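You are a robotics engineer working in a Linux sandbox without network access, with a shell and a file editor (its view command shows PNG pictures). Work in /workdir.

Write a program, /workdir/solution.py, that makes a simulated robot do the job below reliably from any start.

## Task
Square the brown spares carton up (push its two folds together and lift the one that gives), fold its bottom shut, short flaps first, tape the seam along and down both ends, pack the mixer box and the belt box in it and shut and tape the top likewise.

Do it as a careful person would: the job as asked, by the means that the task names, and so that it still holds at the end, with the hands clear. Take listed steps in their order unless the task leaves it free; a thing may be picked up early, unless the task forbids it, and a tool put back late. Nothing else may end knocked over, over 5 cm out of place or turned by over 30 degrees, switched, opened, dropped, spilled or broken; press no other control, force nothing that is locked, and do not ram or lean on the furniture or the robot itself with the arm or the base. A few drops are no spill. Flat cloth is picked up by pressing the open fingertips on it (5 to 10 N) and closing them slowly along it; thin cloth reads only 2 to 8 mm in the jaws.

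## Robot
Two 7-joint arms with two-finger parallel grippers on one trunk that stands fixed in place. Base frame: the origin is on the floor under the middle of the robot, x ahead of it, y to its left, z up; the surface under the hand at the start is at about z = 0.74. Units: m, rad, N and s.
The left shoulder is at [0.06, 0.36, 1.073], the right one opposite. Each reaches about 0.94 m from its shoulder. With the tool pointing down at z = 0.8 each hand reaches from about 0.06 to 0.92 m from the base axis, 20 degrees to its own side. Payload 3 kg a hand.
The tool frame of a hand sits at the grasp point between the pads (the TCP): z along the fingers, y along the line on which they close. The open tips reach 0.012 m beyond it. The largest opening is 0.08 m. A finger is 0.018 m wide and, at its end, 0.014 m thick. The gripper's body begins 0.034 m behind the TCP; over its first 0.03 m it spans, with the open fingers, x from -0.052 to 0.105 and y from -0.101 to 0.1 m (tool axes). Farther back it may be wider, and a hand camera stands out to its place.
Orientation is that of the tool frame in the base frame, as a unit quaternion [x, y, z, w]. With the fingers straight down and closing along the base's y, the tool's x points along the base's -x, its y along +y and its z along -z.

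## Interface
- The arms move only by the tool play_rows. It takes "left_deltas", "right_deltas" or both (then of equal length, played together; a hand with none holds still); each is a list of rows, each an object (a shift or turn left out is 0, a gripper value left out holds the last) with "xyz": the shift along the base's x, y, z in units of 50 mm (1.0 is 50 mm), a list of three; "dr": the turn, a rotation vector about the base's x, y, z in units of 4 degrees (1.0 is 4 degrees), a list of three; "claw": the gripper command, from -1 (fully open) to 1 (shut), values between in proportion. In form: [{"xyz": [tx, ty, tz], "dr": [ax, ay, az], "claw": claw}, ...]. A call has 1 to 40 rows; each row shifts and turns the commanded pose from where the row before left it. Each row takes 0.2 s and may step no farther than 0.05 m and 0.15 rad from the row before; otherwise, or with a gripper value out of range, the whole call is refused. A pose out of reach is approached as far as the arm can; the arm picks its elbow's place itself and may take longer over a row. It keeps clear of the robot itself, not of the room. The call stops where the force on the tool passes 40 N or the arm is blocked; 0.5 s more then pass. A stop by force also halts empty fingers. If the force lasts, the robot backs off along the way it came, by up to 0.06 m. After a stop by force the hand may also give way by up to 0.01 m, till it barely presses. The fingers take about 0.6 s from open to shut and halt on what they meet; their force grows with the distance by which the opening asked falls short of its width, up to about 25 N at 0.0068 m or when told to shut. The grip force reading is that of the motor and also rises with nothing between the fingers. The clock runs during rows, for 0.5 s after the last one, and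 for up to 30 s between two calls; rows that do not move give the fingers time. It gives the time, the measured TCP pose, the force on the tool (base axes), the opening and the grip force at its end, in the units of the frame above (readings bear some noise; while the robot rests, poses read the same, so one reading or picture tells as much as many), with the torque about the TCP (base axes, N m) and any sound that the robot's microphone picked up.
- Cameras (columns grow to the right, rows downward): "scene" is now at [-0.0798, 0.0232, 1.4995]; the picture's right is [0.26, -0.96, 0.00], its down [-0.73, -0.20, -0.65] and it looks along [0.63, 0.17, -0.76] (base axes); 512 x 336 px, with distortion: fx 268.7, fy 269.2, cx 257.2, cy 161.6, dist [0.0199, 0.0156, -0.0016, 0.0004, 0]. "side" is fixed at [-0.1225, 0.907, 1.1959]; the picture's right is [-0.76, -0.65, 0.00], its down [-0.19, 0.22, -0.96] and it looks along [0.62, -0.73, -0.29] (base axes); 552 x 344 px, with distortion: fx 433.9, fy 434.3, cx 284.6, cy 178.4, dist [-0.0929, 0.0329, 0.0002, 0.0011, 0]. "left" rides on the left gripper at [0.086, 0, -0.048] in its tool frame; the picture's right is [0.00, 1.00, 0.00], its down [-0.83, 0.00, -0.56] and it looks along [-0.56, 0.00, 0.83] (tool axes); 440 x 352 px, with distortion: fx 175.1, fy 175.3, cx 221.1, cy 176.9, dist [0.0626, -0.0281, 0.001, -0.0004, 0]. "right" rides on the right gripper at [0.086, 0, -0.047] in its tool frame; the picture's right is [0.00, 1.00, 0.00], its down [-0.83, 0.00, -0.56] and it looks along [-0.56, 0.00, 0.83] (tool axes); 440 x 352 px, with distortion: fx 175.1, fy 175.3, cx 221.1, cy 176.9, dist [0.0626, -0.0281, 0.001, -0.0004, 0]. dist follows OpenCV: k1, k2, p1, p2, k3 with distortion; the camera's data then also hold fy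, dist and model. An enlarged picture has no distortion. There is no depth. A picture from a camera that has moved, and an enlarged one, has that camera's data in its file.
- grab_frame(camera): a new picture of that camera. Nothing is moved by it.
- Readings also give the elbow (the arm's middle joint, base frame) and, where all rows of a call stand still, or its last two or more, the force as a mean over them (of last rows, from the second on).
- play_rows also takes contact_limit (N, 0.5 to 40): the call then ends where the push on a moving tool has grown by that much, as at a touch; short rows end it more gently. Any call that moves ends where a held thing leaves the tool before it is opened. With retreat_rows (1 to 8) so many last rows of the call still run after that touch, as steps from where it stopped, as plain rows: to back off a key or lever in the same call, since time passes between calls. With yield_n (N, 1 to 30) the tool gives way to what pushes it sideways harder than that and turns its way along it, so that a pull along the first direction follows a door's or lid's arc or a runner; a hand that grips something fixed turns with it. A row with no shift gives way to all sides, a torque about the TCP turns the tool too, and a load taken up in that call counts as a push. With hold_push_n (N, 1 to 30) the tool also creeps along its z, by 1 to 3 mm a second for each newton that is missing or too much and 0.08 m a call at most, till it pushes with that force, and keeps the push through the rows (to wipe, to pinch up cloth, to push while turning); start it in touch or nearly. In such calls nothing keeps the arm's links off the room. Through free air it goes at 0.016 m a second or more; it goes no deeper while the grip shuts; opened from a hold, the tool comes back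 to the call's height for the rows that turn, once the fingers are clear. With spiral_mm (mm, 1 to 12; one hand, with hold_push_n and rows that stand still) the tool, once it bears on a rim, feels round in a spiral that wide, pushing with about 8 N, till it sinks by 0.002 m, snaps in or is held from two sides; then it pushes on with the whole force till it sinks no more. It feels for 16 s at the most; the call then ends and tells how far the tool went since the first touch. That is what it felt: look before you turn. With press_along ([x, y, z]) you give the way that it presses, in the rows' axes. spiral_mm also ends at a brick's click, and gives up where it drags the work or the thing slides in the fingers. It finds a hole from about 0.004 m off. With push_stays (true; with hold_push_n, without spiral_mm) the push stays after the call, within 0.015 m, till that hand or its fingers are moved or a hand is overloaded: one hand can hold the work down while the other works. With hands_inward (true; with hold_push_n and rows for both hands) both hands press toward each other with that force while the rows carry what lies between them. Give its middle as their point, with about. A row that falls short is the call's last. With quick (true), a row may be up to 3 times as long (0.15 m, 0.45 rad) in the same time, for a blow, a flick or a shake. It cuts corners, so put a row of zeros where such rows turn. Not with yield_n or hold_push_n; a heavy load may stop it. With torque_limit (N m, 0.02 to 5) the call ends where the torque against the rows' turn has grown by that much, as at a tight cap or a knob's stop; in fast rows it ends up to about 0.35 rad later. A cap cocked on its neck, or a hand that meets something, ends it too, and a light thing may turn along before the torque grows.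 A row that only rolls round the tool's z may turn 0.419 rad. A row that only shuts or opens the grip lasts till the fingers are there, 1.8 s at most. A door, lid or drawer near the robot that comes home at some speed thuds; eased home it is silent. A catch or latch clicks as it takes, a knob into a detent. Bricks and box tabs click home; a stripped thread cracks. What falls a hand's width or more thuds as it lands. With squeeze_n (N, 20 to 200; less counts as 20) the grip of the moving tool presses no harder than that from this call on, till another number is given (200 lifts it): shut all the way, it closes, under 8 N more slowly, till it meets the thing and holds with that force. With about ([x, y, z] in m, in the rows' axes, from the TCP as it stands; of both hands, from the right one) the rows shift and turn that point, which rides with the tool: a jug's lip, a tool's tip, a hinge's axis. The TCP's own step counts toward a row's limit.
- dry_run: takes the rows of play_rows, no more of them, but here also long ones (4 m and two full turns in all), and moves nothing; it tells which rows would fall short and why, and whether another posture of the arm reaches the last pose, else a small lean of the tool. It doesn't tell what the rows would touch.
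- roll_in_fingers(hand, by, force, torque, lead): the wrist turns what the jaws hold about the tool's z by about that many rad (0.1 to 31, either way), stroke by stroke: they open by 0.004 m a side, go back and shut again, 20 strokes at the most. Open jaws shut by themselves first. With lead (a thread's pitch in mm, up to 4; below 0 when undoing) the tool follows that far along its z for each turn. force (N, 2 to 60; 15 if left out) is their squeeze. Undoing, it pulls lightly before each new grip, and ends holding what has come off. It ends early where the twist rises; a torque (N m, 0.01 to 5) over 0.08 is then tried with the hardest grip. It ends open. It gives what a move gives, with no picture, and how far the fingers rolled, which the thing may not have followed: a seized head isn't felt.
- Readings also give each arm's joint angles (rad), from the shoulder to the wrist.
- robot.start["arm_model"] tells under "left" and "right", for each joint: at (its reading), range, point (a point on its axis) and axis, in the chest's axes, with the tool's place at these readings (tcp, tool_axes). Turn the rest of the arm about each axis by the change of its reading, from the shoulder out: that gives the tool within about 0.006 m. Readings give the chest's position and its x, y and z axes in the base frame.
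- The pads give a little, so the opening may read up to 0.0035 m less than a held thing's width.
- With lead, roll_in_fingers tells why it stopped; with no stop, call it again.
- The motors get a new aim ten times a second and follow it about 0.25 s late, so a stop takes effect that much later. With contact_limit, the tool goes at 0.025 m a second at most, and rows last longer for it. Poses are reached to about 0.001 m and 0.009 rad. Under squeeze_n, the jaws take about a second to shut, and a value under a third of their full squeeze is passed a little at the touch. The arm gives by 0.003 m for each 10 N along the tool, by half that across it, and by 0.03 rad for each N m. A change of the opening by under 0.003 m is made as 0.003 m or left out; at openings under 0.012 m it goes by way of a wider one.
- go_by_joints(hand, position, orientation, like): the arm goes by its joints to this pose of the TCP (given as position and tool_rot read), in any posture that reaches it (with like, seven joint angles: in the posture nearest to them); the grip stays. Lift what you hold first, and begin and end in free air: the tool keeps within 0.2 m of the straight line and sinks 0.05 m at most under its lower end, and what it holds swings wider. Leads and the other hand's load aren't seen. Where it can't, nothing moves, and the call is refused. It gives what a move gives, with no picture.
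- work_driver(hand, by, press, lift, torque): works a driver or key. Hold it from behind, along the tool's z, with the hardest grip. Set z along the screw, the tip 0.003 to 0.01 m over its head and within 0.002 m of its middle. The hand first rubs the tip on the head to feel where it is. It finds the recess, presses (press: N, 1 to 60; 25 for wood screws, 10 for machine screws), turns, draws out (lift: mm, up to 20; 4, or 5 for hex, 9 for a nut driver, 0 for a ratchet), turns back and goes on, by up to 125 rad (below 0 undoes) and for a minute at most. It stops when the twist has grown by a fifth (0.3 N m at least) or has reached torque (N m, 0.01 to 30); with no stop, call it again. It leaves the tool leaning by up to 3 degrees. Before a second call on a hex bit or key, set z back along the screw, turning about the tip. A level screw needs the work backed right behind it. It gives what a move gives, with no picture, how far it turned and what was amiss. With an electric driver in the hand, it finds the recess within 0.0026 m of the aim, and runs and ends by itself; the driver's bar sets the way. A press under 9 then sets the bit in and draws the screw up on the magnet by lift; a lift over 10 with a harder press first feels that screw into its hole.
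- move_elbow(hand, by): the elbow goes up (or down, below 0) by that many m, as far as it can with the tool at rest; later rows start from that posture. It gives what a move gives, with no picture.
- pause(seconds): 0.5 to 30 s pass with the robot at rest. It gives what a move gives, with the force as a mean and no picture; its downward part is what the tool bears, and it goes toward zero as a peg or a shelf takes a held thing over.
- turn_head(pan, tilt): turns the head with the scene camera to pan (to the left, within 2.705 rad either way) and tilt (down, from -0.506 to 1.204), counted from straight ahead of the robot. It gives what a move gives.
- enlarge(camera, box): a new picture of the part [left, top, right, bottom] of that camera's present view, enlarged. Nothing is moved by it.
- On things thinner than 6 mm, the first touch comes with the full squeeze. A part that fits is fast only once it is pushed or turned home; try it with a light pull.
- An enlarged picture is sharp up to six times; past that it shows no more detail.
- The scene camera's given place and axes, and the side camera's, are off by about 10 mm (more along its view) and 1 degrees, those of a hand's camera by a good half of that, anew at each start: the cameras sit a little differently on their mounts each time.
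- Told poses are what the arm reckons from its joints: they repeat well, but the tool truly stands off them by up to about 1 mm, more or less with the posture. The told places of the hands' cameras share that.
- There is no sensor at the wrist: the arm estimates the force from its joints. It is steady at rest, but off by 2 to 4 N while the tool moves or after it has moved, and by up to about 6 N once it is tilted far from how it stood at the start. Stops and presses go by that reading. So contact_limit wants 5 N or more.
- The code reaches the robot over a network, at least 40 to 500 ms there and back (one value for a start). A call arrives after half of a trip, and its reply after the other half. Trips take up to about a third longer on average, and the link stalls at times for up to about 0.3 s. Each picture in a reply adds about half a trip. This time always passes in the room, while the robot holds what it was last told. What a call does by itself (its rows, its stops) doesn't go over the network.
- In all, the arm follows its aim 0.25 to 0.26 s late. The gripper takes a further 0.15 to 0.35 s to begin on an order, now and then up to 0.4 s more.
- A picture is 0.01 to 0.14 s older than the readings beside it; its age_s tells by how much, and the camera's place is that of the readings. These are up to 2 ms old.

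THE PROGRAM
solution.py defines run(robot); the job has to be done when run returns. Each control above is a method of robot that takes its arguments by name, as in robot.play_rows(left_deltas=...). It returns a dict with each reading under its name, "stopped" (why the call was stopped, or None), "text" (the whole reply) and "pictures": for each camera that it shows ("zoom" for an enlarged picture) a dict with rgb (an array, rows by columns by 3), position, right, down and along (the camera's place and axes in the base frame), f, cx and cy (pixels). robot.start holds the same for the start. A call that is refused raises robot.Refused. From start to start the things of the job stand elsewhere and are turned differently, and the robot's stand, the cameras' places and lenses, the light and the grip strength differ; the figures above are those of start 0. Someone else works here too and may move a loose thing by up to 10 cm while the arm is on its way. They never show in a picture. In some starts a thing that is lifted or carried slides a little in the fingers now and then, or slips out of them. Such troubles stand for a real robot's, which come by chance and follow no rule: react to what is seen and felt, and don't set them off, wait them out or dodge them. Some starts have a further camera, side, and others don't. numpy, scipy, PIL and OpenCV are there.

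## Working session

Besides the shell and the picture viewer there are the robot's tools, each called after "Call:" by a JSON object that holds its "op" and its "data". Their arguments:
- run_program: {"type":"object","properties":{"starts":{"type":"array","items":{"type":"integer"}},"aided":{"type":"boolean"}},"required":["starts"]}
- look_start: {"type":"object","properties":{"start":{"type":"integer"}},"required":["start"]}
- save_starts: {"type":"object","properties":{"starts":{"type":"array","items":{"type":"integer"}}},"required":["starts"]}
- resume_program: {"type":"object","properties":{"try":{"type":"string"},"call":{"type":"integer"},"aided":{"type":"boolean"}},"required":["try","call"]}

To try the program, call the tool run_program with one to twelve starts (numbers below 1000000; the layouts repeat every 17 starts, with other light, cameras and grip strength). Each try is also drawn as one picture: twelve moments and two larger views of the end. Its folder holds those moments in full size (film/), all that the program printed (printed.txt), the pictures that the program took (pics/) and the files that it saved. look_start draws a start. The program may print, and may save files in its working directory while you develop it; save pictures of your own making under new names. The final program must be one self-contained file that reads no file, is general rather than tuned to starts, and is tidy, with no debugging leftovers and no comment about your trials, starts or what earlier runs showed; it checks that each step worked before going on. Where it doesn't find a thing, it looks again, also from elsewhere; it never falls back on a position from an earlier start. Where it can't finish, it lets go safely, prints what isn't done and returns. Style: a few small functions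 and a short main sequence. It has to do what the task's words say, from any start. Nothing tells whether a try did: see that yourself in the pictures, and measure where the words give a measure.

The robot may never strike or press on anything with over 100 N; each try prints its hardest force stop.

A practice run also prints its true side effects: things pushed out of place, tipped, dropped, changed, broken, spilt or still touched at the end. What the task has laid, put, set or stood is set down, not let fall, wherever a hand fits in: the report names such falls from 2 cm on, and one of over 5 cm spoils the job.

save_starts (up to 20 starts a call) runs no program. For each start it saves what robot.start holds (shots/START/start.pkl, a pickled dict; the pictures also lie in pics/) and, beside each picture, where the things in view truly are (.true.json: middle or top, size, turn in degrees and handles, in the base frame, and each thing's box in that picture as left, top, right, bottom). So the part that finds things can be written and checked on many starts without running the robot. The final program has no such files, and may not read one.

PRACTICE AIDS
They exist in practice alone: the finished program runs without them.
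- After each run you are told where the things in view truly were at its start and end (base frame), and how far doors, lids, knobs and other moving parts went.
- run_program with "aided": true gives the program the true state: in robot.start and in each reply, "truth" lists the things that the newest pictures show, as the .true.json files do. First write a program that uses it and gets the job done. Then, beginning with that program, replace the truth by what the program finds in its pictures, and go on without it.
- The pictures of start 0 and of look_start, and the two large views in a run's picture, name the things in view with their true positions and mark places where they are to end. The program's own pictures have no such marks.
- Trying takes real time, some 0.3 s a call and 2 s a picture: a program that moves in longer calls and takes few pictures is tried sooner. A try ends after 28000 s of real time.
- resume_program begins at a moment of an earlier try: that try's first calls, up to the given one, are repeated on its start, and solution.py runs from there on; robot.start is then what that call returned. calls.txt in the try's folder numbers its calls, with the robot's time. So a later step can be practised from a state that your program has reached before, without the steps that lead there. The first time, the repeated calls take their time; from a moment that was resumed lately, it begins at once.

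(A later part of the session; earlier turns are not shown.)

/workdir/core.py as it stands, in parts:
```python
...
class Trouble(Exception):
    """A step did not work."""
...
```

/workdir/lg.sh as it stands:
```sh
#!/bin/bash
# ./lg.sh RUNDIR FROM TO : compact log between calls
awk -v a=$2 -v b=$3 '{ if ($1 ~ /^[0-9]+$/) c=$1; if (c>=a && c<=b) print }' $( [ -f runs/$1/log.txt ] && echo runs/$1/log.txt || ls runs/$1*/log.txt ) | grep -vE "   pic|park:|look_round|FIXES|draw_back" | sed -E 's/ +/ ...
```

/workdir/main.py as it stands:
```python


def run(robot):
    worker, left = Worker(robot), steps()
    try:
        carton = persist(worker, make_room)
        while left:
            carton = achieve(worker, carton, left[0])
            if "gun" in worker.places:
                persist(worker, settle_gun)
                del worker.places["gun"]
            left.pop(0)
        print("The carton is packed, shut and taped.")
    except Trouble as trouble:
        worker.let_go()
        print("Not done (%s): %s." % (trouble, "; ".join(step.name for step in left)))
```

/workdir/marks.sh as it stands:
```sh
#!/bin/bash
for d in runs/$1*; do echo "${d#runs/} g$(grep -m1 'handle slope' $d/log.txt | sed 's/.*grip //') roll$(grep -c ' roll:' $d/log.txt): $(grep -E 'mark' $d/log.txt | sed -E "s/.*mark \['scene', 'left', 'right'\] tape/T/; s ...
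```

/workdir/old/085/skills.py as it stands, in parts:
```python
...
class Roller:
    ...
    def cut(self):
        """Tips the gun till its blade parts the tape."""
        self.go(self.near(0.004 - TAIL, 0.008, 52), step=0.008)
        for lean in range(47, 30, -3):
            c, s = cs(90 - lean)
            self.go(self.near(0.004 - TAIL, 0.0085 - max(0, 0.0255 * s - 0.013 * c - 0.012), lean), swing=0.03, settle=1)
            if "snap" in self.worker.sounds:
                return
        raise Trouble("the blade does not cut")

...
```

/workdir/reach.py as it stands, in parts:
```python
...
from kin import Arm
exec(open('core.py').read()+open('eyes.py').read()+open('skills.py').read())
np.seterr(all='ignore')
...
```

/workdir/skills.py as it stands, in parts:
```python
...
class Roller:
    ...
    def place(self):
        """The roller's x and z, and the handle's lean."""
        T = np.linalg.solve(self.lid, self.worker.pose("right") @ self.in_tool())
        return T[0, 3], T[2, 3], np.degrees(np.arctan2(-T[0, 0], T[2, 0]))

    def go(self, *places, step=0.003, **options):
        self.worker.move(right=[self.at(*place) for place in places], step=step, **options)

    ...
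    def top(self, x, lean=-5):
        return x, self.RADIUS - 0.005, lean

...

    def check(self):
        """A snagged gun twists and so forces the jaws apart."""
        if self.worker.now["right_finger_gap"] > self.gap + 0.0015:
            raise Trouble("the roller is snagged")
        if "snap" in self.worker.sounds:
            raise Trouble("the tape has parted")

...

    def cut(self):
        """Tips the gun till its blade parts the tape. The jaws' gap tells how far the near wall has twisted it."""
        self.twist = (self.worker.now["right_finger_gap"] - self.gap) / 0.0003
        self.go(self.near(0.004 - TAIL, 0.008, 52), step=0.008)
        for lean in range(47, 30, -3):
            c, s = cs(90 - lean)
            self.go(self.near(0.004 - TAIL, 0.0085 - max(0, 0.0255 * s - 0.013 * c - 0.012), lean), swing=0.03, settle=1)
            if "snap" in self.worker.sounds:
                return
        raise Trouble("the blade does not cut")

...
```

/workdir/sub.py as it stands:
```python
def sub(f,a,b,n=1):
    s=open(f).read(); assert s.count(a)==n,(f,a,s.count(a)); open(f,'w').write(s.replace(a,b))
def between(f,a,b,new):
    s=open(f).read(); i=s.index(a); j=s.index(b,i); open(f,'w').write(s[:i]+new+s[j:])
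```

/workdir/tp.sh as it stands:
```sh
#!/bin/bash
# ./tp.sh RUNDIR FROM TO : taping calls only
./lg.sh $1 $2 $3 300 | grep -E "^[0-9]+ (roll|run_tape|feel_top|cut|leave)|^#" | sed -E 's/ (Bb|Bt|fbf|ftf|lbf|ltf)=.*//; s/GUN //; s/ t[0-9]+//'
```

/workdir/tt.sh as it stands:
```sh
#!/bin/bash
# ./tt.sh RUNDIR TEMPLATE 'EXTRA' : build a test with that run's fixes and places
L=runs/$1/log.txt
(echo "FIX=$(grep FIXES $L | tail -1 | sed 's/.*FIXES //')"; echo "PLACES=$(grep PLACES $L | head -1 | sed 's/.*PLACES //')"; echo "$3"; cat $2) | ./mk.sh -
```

```bash
cd /workdir && n=$(grep -m1 "snagged" runs/092_start96/log.txt | awk '{print $2}'); ./tp.sh 092_start96 $((n-18)) $n | tail -12; grep -E "^[0-9]+ (feel_top|run_tape:(916|920))" runs/092_start96/log.txt | sed -E 's/.* F(\[[^]]*\]) g([0-9.]+).*tw([-0-9.]+).*/\1 \2 \3;/' | tr -s ' ' | tr '\n' ' '
```

```text
219 run_tape:910 R[.698 -.037 1.117] F[-2 1 3] g22.1 | h[52 0 -1] sag-.8 tw-.6
220 run_tape:911 L[.482 -.136 .988] F[1 -1 1] g65.0 | h[52 0 -1] sag-1.2 tw-.1
221 run_tape:912 L[.483 -.138 .932] F[0 0 14] g65.0 | h[52 0 -1] sag-1.2 tw-.1
222 roll:861 R[.698 -.037 1.05 ] F[-2 2 4] g22.1 | h[52 1 -1] sag-1.2 tw-.3
223 roll:863 R[.677 -.047 1.098] F[-2 2 2] g23.7 rip | h[50 -5 -1] sag-1.1 tw4.7
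224 run_tape:914 R[.675 -.047 1.113] F[2 1 13] g22.1 rip | h[48 0 -1] sag-1.1 tw-.1
225 feel_top:881 R[.672 -.049 1.105] F[-1 2 14] g23.7 rip | h[49 5 0] sag-1.8 tw-6.0
226 run_tape:916 R[.649 -.059 1.105] F[0 2 13] g24.0 rip | h[49 6 0] sag-1.6 tw-6.4
227 leave:903 R[.649 -.059 1.105] F[-3 1 5] g24.0 | h[49 6 0] sag-1.7 tw-7.1
228 leave:904 R[.633 -.066 1.208] F[-3 1 2] g22.1 snap | h[49 0 -1] sag-1.7 tw.1
# 228 Trouble: the roller is snagged
[ 0 3 16] 22.7 -2.8; [ 0 2 14] 23.0 -3.9; [-2 2 4] 23.0 -3.3; [-1 3 16] 23.0 -3.6; [-1 2 16] 23.0 -3.8; [-2 2 2] 22.7 -3.1; [ 0 1 17] 23.4 -4.8; [-1 2 13] 23.4 -4.8; [-1 2 3] 23.0 -3.6; [ 0 2 16] 22.7 -2.8; [-1 2 14] 22.7 -2.5; [ 0 3 15] 22.7 -2.2; [-2 2 2] 22.7 -3.0; [-1 2 14] 23.7 -6.0; [ 0 2 13] 24.0 -6.4; [ 0 2 16] 22.1 -1.4; [-1 2 14] 22.4 -1.5; [ 1 4 15] 22.1 -1.7; [-3 1 5] 22.7 -3.3; 
```

```bash
cd /workdir && python3 - <<'E'
from sub import *
between('skills.py','    def check(self):','    def cut(self)','''    def twisted(self):
        """The angle by which the gun has twisted in the jaws, told from how far it has forced them apart."""
        return (self.worker.now["right_finger_gap"] - self.gap) / 0.0003

    def check(self):
        if self.twisted() > 5.5:
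            raise Trouble("the roller is snagged")
        if "snap" in self.worker.sounds:
            raise Trouble("the tape has parted")

    def feel_top(self, x):
        """Presses on the seam and learns the gun's length from it."""
        for _ in range(4):
            self.check()
            self.go(self.top(x), settle=2)
            off = self.place()[1] - self.RADIUS + 0.0007 * self.twisted()
            self.length += off
            if abs(off) < 0.0013:
                return
            self.go((x, self.RADIUS + 0.002, -5), settle=1)
        raise Trouble("the roller does not meet the carton")

''')
sub('skills.py','''        """Tips the gun till its blade parts the tape. The jaws' gap tells how far the near wall has twisted it."""
        self.twist = (self.worker.now["right_finger_gap"] - self.gap) / 0.0003
''','''        """Tips the gun till its blade parts the tape."""
        self.twist = 0.8 * self.twisted()
''')
E
./tt.sh 086_start101 tapetest.txt 'STEP=4; N=6'
```

```text
(no output)
```

Call:
{"op": "resume_program", "data": {"try": "086_start101", "call": 127, "aided": true}}

```text
start 101: the program ran to its end; ended at 1026 s after 313 calls; force stops 0; side effects: none; picture: runs/093_start101/film.png
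truly, at the start (base frame, m): brown spares carton middle [0.428, -0.118, 0.742], turned -111.0 degrees; mixer box middle [0.328, 0.16, 0.759], turned -162.0 degrees; brown spares carton inside top [0.387, -0.102, 0.818], turned -111.0 degrees; belt box middle [0.546, 0.086, 0.757], turned -157.0 degrees; brown spares carton back top flap middle [0.458, -0.29, 0.751], turned to 0.0 degrees (shut 90.0, open 0.0); invoice binder middle [0.84, 0.33, 0.865], turned -90.0 degrees; brown spares carton back wall middle [0.375, -0.258, 0.751], turned to 178.0 degrees (shut 90.0, open 0.0); brown spares carton front top flap middle [0.511, -0.149, 0.742], turned to 0.0 degrees (shut 90.0, open 0.0); brown spares carton left top flap middle [0.52, -0.115, 0.748], turned to 0.0 degrees (shut 90.0, open 0.0); red tape gun middle [0.408, -0.504, 0.769], turned 22.0 degrees; brown spares carton left wall middle [0.441, -0.085, 0.748], turned to 2.0 degrees (shut 90.0, open 0.0); leaflet middle [0.844, -0.114, 0.873], turned -89.0 degrees; brown spares carton left bottom flap middle [0.361, -0.055, 0.748], turned to 0.0 degrees (shut 90.0, open 0.0); brown spares carton back bottom flap middle [0.292, -0.227, 0.751], turned to 0.0 degrees (shut 90.0, open 0.0); brown spares carton front bottom flap middle [0.345, -0.086, 0.742], turned to 0.0 degrees (shut 90.0, open 0.0)
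truly, at the end (base frame, m): brown spares carton middle [0.583, -0.187, 0.866], turned 22.0 degrees; mixer box middle [0.399, 0.241, 0.759], turned 90.0 degrees; brown spares carton inside top [0.555, -0.115, 0.911], turned 22.0 degrees; belt box middle [0.539, 0.241, 0.757], turned -90.0 degrees; red tape gun middle [0.415, -0.501, 0.769], turned 22.0 degrees; brown spares carton front bottom flap middle [0.569, -0.151, 0.917], turned to 90.3 degrees (shut 90.0, open 0.0); brown spares carton left bottom flap middle [0.49, -0.143, 0.913], turned to 90.1 degrees (shut 90.0, open 0.0); brown spares carton back wall middle [0.532, -0.042, 0.866], turned to 92.6 degrees (shut 90.0, open 0.0); brown spares carton back bottom flap middle [0.546, -0.077, 0.917], turned to 90.2 degrees (shut 90.0, open 0.0); brown spares carton left wall middle [0.454, -0.156, 0.866], turned to 87.4 degrees (shut 90.0, open 0.0); brown spares carton right bottom flap middle [0.626, -0.085, 0.913], turned to 90.0 degrees (shut 90.0, open 0.0); brown spares carton front top flap middle [0.583, -0.186, 0.778], turned to 1.6 degrees (shut 90.0, open 0.0); invoice binder middle [0.84, 0.33, 0.865], turned -90.0 degrees; brown spares carton back top flap middle [0.532, -0.041, 0.778], turned to -1.1 degrees (shut 90.0, open 0.0); brown spares carton left top flap middle [0.454, -0.156, 0.782], turned to 0.2 degrees (shut 90.0, open 0.0)
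truly, parts that move: brown spares carton back top flap turns from 90 (shut) to 0 (open) degrees: 0 at the start, -1.7 to 1.1 on the way, -1.1 at the end; brown spares carton back wall turns from 90 (shut) to 0 (open) degrees: 178 at the start, 45 to 178 on the way, 92.6 at the end; brown spares carton front top flap turns from 90 (shut) to 0 (open) degrees: 0 at the start, 0 to 2.5 on the way, 1.6 at the end; brown spares carton left top flap turns from 90 (shut) to 0 (open) degrees: 0 at the start, 0 to 0.3 on the way, 0.2 at the end; brown spares carton left wall turns from 90 (shut) to 0 (open) degrees: 2 at the start, 2 to 135 on the way, 87.4 at the end; brown spares carton left bottom flap turns from 90 (shut) to 0 (open) degrees: 0 at the start, 0 to 152.3 on the way, 90.1 at the end; brown spares carton back bottom flap turns from 90 (shut) to 0 (open) degrees: 0 at the start, -2.3 to 90.3 on the way, 90.2 at the end; brown spares carton front bottom flap turns from 90 (shut) to 0 (open) degrees: 0 at the start, 0 to 90.3 on the way, 90.3 at the end
taped
taped
taped
taped
taped
taped
```

```bash
cd /workdir && ./marks.sh 093; grep -E "^[0-9]+ (feel_top|run_tape:(92[0-9])|cut)" runs/093_start101/log.txt | sed -E 's/^[0-9]+ (.).* F\[.* ([-0-9]+)\] g([0-9.]+) ?(snap)?.*tw([-0-9.]+).*/\1\2 \5 \4;/' | tr -s ' ' | tr '\n' ' ' | cut -c1-1500; ls runs/093_start101/pics | grep png | head -20 | tr '\n' ' '
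```

```text
093_start101 g21 roll24: T 1.0 N 1.0 F 0.66 T 1.0 N 1.0 F 0.73 T 1.0 N 1.0 F 0.73 T 1.0 N 1.0 F 1.0 T 1.0 N 1.0 F 1.0 T 1.0 N 1.0 F 1.0 
f9 -0.8 ; f-6 -0.6 ; f6 0.2 ; r6 -0.1 ; r1 -0.3 ; r16 -0.3 ; r7 -0.7 ; r-4 -0.3 ; c-6 -10.7 ; c-7 -10.6 snap; f10 -2.0 ; f-6 -0.4 ; f8 -0.1 ; r3 -0.3 ; r0 -0.3 ; r16 0.3 ; r10 -0.2 ; r-4 -0.2 ; c-8 -9.4 ; c-6 -10.5 snap; f9 -0.8 ; f-5 0.2 ; f7 -0.3 ; r4 -0.2 ; r1 0.1 ; r15 -0.2 ; r6 -0.4 ; r-6 -0.5 ; c-5 -11.1 ; c-8 -11.6 snap; f9 -0.5 ; f-7 -0.3 ; f4 -0.2 ; r4 0.1 ; r0 0.1 ; r16 0.1 ; r7 -0.4 ; r-5 -0.1 ; c-7 -11.3 ; c-6 -11.4 snap; f10 -0.4 ; f-5 -0.6 ; f7 -0.3 ; r8 -0.3 ; r0 -0.2 ; r15 -0.3 ; r11 -0.2 ; r-6 -0.1 ; c-6 -9.8 ; c-6 -10.2 snap; f8 -2.1 ; f-6 -0.1 ; f6 -0.3 ; r7 -0.3 ; r1 -0.4 ; r17 -0.2 ; r10 -0.9 ; r-5 -0.1 ; c-5 -9.4 ; c-5 -9.9 snap; 
161_scene.png 162_zoom.png 163_zoom.png 165_zoom.png 166_zoom.png 169_zoom.png 180_zoom.png 181_zoom.png 183_zoom.png 184_zoom.png 186_zoom.png 187_zoom.png 188_zoom.png 190_zoom.png 194_zoom.png 197_zoom.png 198_zoom.png 233_zoom.png 234_zoom.png 236_zoom.png 
```

```bash
cd /workdir && ls && cat mk.sh && wc -l core.py eyes.py skills.py main.py aid.py
```

```text
__pycache__
aid.py
chroma.py
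core.py
eyes.py
fix101.txt
fliptest.txt
guntest.py
hoisttest.py
htest.py
kin.py
last.sh
layouts.py
lg.sh
lib0.py
lt.sh
main.py
marks.sh
mk.sh
mont.py
off.py
old
pics
post.py
reach.py
rs.sh
runs
shots
skills.py
sm.sh
solution.py
start0
sub.py
t.py
t2.py
tapetest.txt
tl.sh
tp.sh
tt.sh
tw.sh
vis.py
vtest.py
vtest2.py
walltest.txt
#!/bin/bash
# ./mk.sh : logging build ; ./mk.sh - <<E ... : logging build with own run ; ./mk.sh final
cd /workdir
if [ "$1" = final ]; then cat core.py eyes.py skills.py main.py | grep -v "fit.note" > solution.py
elif [ "$1" = - ]; then cat core.py eyes.py skills.py aid.py - > solution.py
else cat core.py eyes.py skills.py main.py aid.py > solution.py; fi
python3 -m py_compile solution.py
  210 core.py
  339 eyes.py
  507 skills.py
   16 main.py
   74 aid.py
 1146 total
```

```bash
cd /workdir && cat core.py
```

```text
"""Squares up a flat carton, shuts and tapes its bottom, packs two boxes in it, and shuts and tapes its top.

Lengths are in metres and angles in degrees. Poses are 4 x 4 matrices in the base frame.
"""
from collections import namedtuple
from functools import partial
from itertools import islice

import cv2
import numpy as np
from scipy.optimize import least_squares
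from scipy.spatial.transform import Rotation
from scipy.stats import siegelslopes

X, Y, Z = np.eye(3)
HANDS = ("left", "right")
TABLE = 0.74
LENGTH, WIDTH, WALL, FLAP, CARD = 0.22, 0.15, 0.102, 0.075, 0.003
END = LENGTH / 2 + CARD
UPSIDE_DOWN, UPRIGHT = 0.176, 0.102     # height of the standing carton's rim


class Trouble(Exception):
    """A step did not work."""


# Geometry

def cs(angle):
    return np.cos(np.radians(angle)), np.sin(np.radians(angle))


def wrap(angle, period=360):
    return (angle + period / 2) % period - period / 2


def shift(x=0.0, y=0.0, z=0.0):
    T = np.eye(4)
    T[:3, 3] = x, y, z
    return T


def turn(axis, angle):
    T = np.eye(4)
    T[:3, :3] = Rotation.from_rotvec(np.radians(angle) * axis).as_matrix()
    return T


def spot(x, y, yaw):
    """A frame on the table top."""
    return shift(x, y, TABLE) @ turn(Z, yaw)


def yaw_of(T):
    return np.degrees(np.arctan2(T[1, 0], T[0, 0]))


def facing(T, yaw):
    """The frame or its half turn, whichever is nearer to this yaw."""
    return T @ turn(Z, 180 * (abs(wrap(yaw_of(T) - yaw)) > 90))


def raised(T, height):
    """The pose moved straight up to at least this height over the table."""
    return shift(z=max(0, TABLE + height - T[2, 3])) @ T


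def tips(x, y, z, camera, lean=0.0):
    """The tool pointing down with its fingertips at x, y, z, its camera on the bearing
    `camera`, and leaning toward the camera by `lean`."""
    return shift(x, y, z) @ turn(Z, camera) @ turn(Y, lean) @ turn(X, 180) @ shift(z=-0.012)


def step_between(A, B):
    return B[:3, 3] - A[:3, 3], Rotation.from_matrix(B[:3, :3] @ A[:3, :3].T).as_rotvec()


def distance(A, B):
    return np.linalg.norm(B[:3, 3] - A[:3, 3])


def way_between(A, B):
    """Frames on the table that lead from A to B."""
    d, r = step_between(A, B)
    return [shift(*(k * d)) @ A @ turn(Z, k * np.degrees(r[2])) for k in np.linspace(0, 1, 9)[1:]]


# Moving

PARK = {"left": tips(0.5, 0.24, 1.08, 180), "right": tips(0.5, -0.44, 1.08, 180)}
POSTURE = {"left": [0.39, -0.29, -0.12, 2.33, -0.04, 1.1, 0.3], "right": [-0.24, -0.32, 0.06, 2.36, 0.02, 1.1, -0.2]}


class Arms:
    """Moves the hands through absolute poses, and knows the way back for what each holds."""

    def __init__(self, robot):
        self.robot, self.now, self.sounds, self.way_back = robot, dict(robot.start), "", {}
        self.aim = {hand: self.pose(hand) for hand in HANDS}

    def call(self, control, **arguments):
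        try:
            reply = getattr(self.robot, control)(**arguments)
        except self.robot.Refused as refusal:
            raise Trouble(str(refusal))
        self.now.update(reply)
        self.sounds += str(reply.get("heard") or "")
        return reply

    def pose(self, hand):
        T = shift(*self.now[hand + "_position"])
        T[:3, :3] = Rotation.from_quat(self.now[hand + "_tool_rot"]).as_matrix()
        return T

    def rows(self, paths, step, swing):
        rows = {hand: [] for hand in paths}
        for i in range(max(map(len, paths.values()))):
            goals = {hand: path[min(i, len(path) - 1)] for hand, path in paths.items()}
            steps = {hand: step_between(self.aim[hand], goal) for hand, goal in goals.items()}
            n = 1 + int(max(max(np.linalg.norm(d) / step, np.linalg.norm(r) / swing) for d, r in steps.values()))
            for hand, (d, r) in steps.items():
                rows[hand] += [{"xyz": list(d / n / 0.05), "dr": list(np.degrees(r) / n / 4)} for _ in range(n)]
            self.aim.update(goals)
        return rows

    def move(self, step=0.04, swing=0.13, gap=None, settle=0, touch=None, **paths):
        """Takes each hand named through its poses. With `touch` it may end early, at that force."""
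        rows = self.rows(paths, step, swing)
        for played in rows.values():
            played += [{"xyz": [0, 0, 0]} for _ in range(settle)]
            if gap is not None:
                played[0]["claw"] = 1 - gap / 0.04
        for i in range(0, len(played), 40):
            part = {hand + "_deltas": rows[hand][i:i + 40] for hand in rows}
            reply = self.call("play_rows", **part, **({"contact_limit": touch} if touch else {}))
            if reply["stopped"]:
                break
        off = max(distance(self.aim[hand], self.pose(hand)) for hand in rows)
        if reply["stopped"] or off > (0.004 if "short" in reply["text"] else 0.02):
            self.aim.update({hand: self.pose(hand) for hand in rows})
            if not (touch and reply["stopped"]):
                raise Trouble(reply["stopped"] or "a pose was out of reach")

    def both(self, frames, path, **options):
        """The left hand follows the path, the right one its image half a turn about the frame's z."""
        frames = np.reshape(frames, (-1, 4, 4))
        self.move(left=[F @ T for F in frames for T in path], right=[F @ turn(Z, 180) @ T for F in frames for T in path], **options)

    def jaws(self, hand, gap):
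        self.call("play_rows", **{hand + "_deltas": [{"claw": 1 - gap / 0.04}]})

    def holds(self, hand):
        return hand in self.way_back and self.now[hand + "_finger_gap"] > 0.001

    def grip(self, hand, width):
        self.jaws(hand, 0)
        if not max(0.001, width - 0.005) < self.now[hand + "_finger_gap"] < width + 0.003:
            raise Trouble("the grip missed")
        self.way_back[hand] = [self.aim[hand]]

    def release(self, hand, gap=0.075):
        self.jaws(hand, gap)
        self.way_back.pop(hand, None)

    def set_down(self, hand, goal, gap=0.075):
        """Lowers what the hand holds till it stands, and lets go of it."""
        self.move(touch=7, **{hand: [shift(z=-0.003) @ goal]})
        if distance(self.pose(hand), goal) > 0.03 and self.holds(hand):
            raise Trouble("something is in the way of setting down")
        self.release(hand, gap)

    def put_back(self, hand):
        high, way = raised(self.aim[hand], 0.26), self.way_back[hand]
        self.move(**{hand: [high, raised(way[0], high[2, 3] - TABLE)] + [shift(z=0.04) @ T for T in way]})
        self.set_down(hand, way[-1])

    def attempt(self, action, *arguments, **options):
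        """Does what can be done of an action that nothing depends on."""
        try:
            action(*arguments, **options)
        except Trouble as trouble:
            print("Cut short:", trouble)

    def withdraw(self, hand):
        """Draws a low hand back along its fingers and up."""
        if self.aim[hand][2, 3] < TABLE + 0.29:
            back = self.aim[hand] @ shift(z=-0.08)
            self.attempt(self.move, step=0.025, **{hand: [back, raised(back, 0.32)]})

    def park(self):
        """Takes the arms out of the way, into their usual posture: elbows up and out."""
        self.attempt(self.move, settle=2, **{hand: [raised(self.aim[hand], 0.32), PARK[hand]] for hand in HANDS})
        for hand in HANDS:
            if self.aim[hand][2, 3] < TABLE + 0.28:
                raise Trouble("the %s arm is stuck" % hand)
            if np.abs(np.subtract(self.now[hand + "_joint angles"], POSTURE[hand])).max() > 0.1:
                self.call("go_by_joints", hand=hand, position=list(PARK[hand][:3, 3]), orientation=[0, 1, 0, 0], like=POSTURE[hand])
                self.aim[hand] = PARK[hand]
            if distance(self.aim[hand], self.pose(hand)) > 0.0015:
                self.aim[hand] = self.pose(hand)

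    def let_go(self):
        """Returns what is held to where it was, and draws the hands back."""
        for hand in sorted(HANDS, key=self.holds):
            self.aim[hand] = self.pose(hand)
            if self.holds(hand):
                self.attempt(self.put_back, hand)
            self.release(hand)
            self.withdraw(hand)
        self.attempt(self.park)
```

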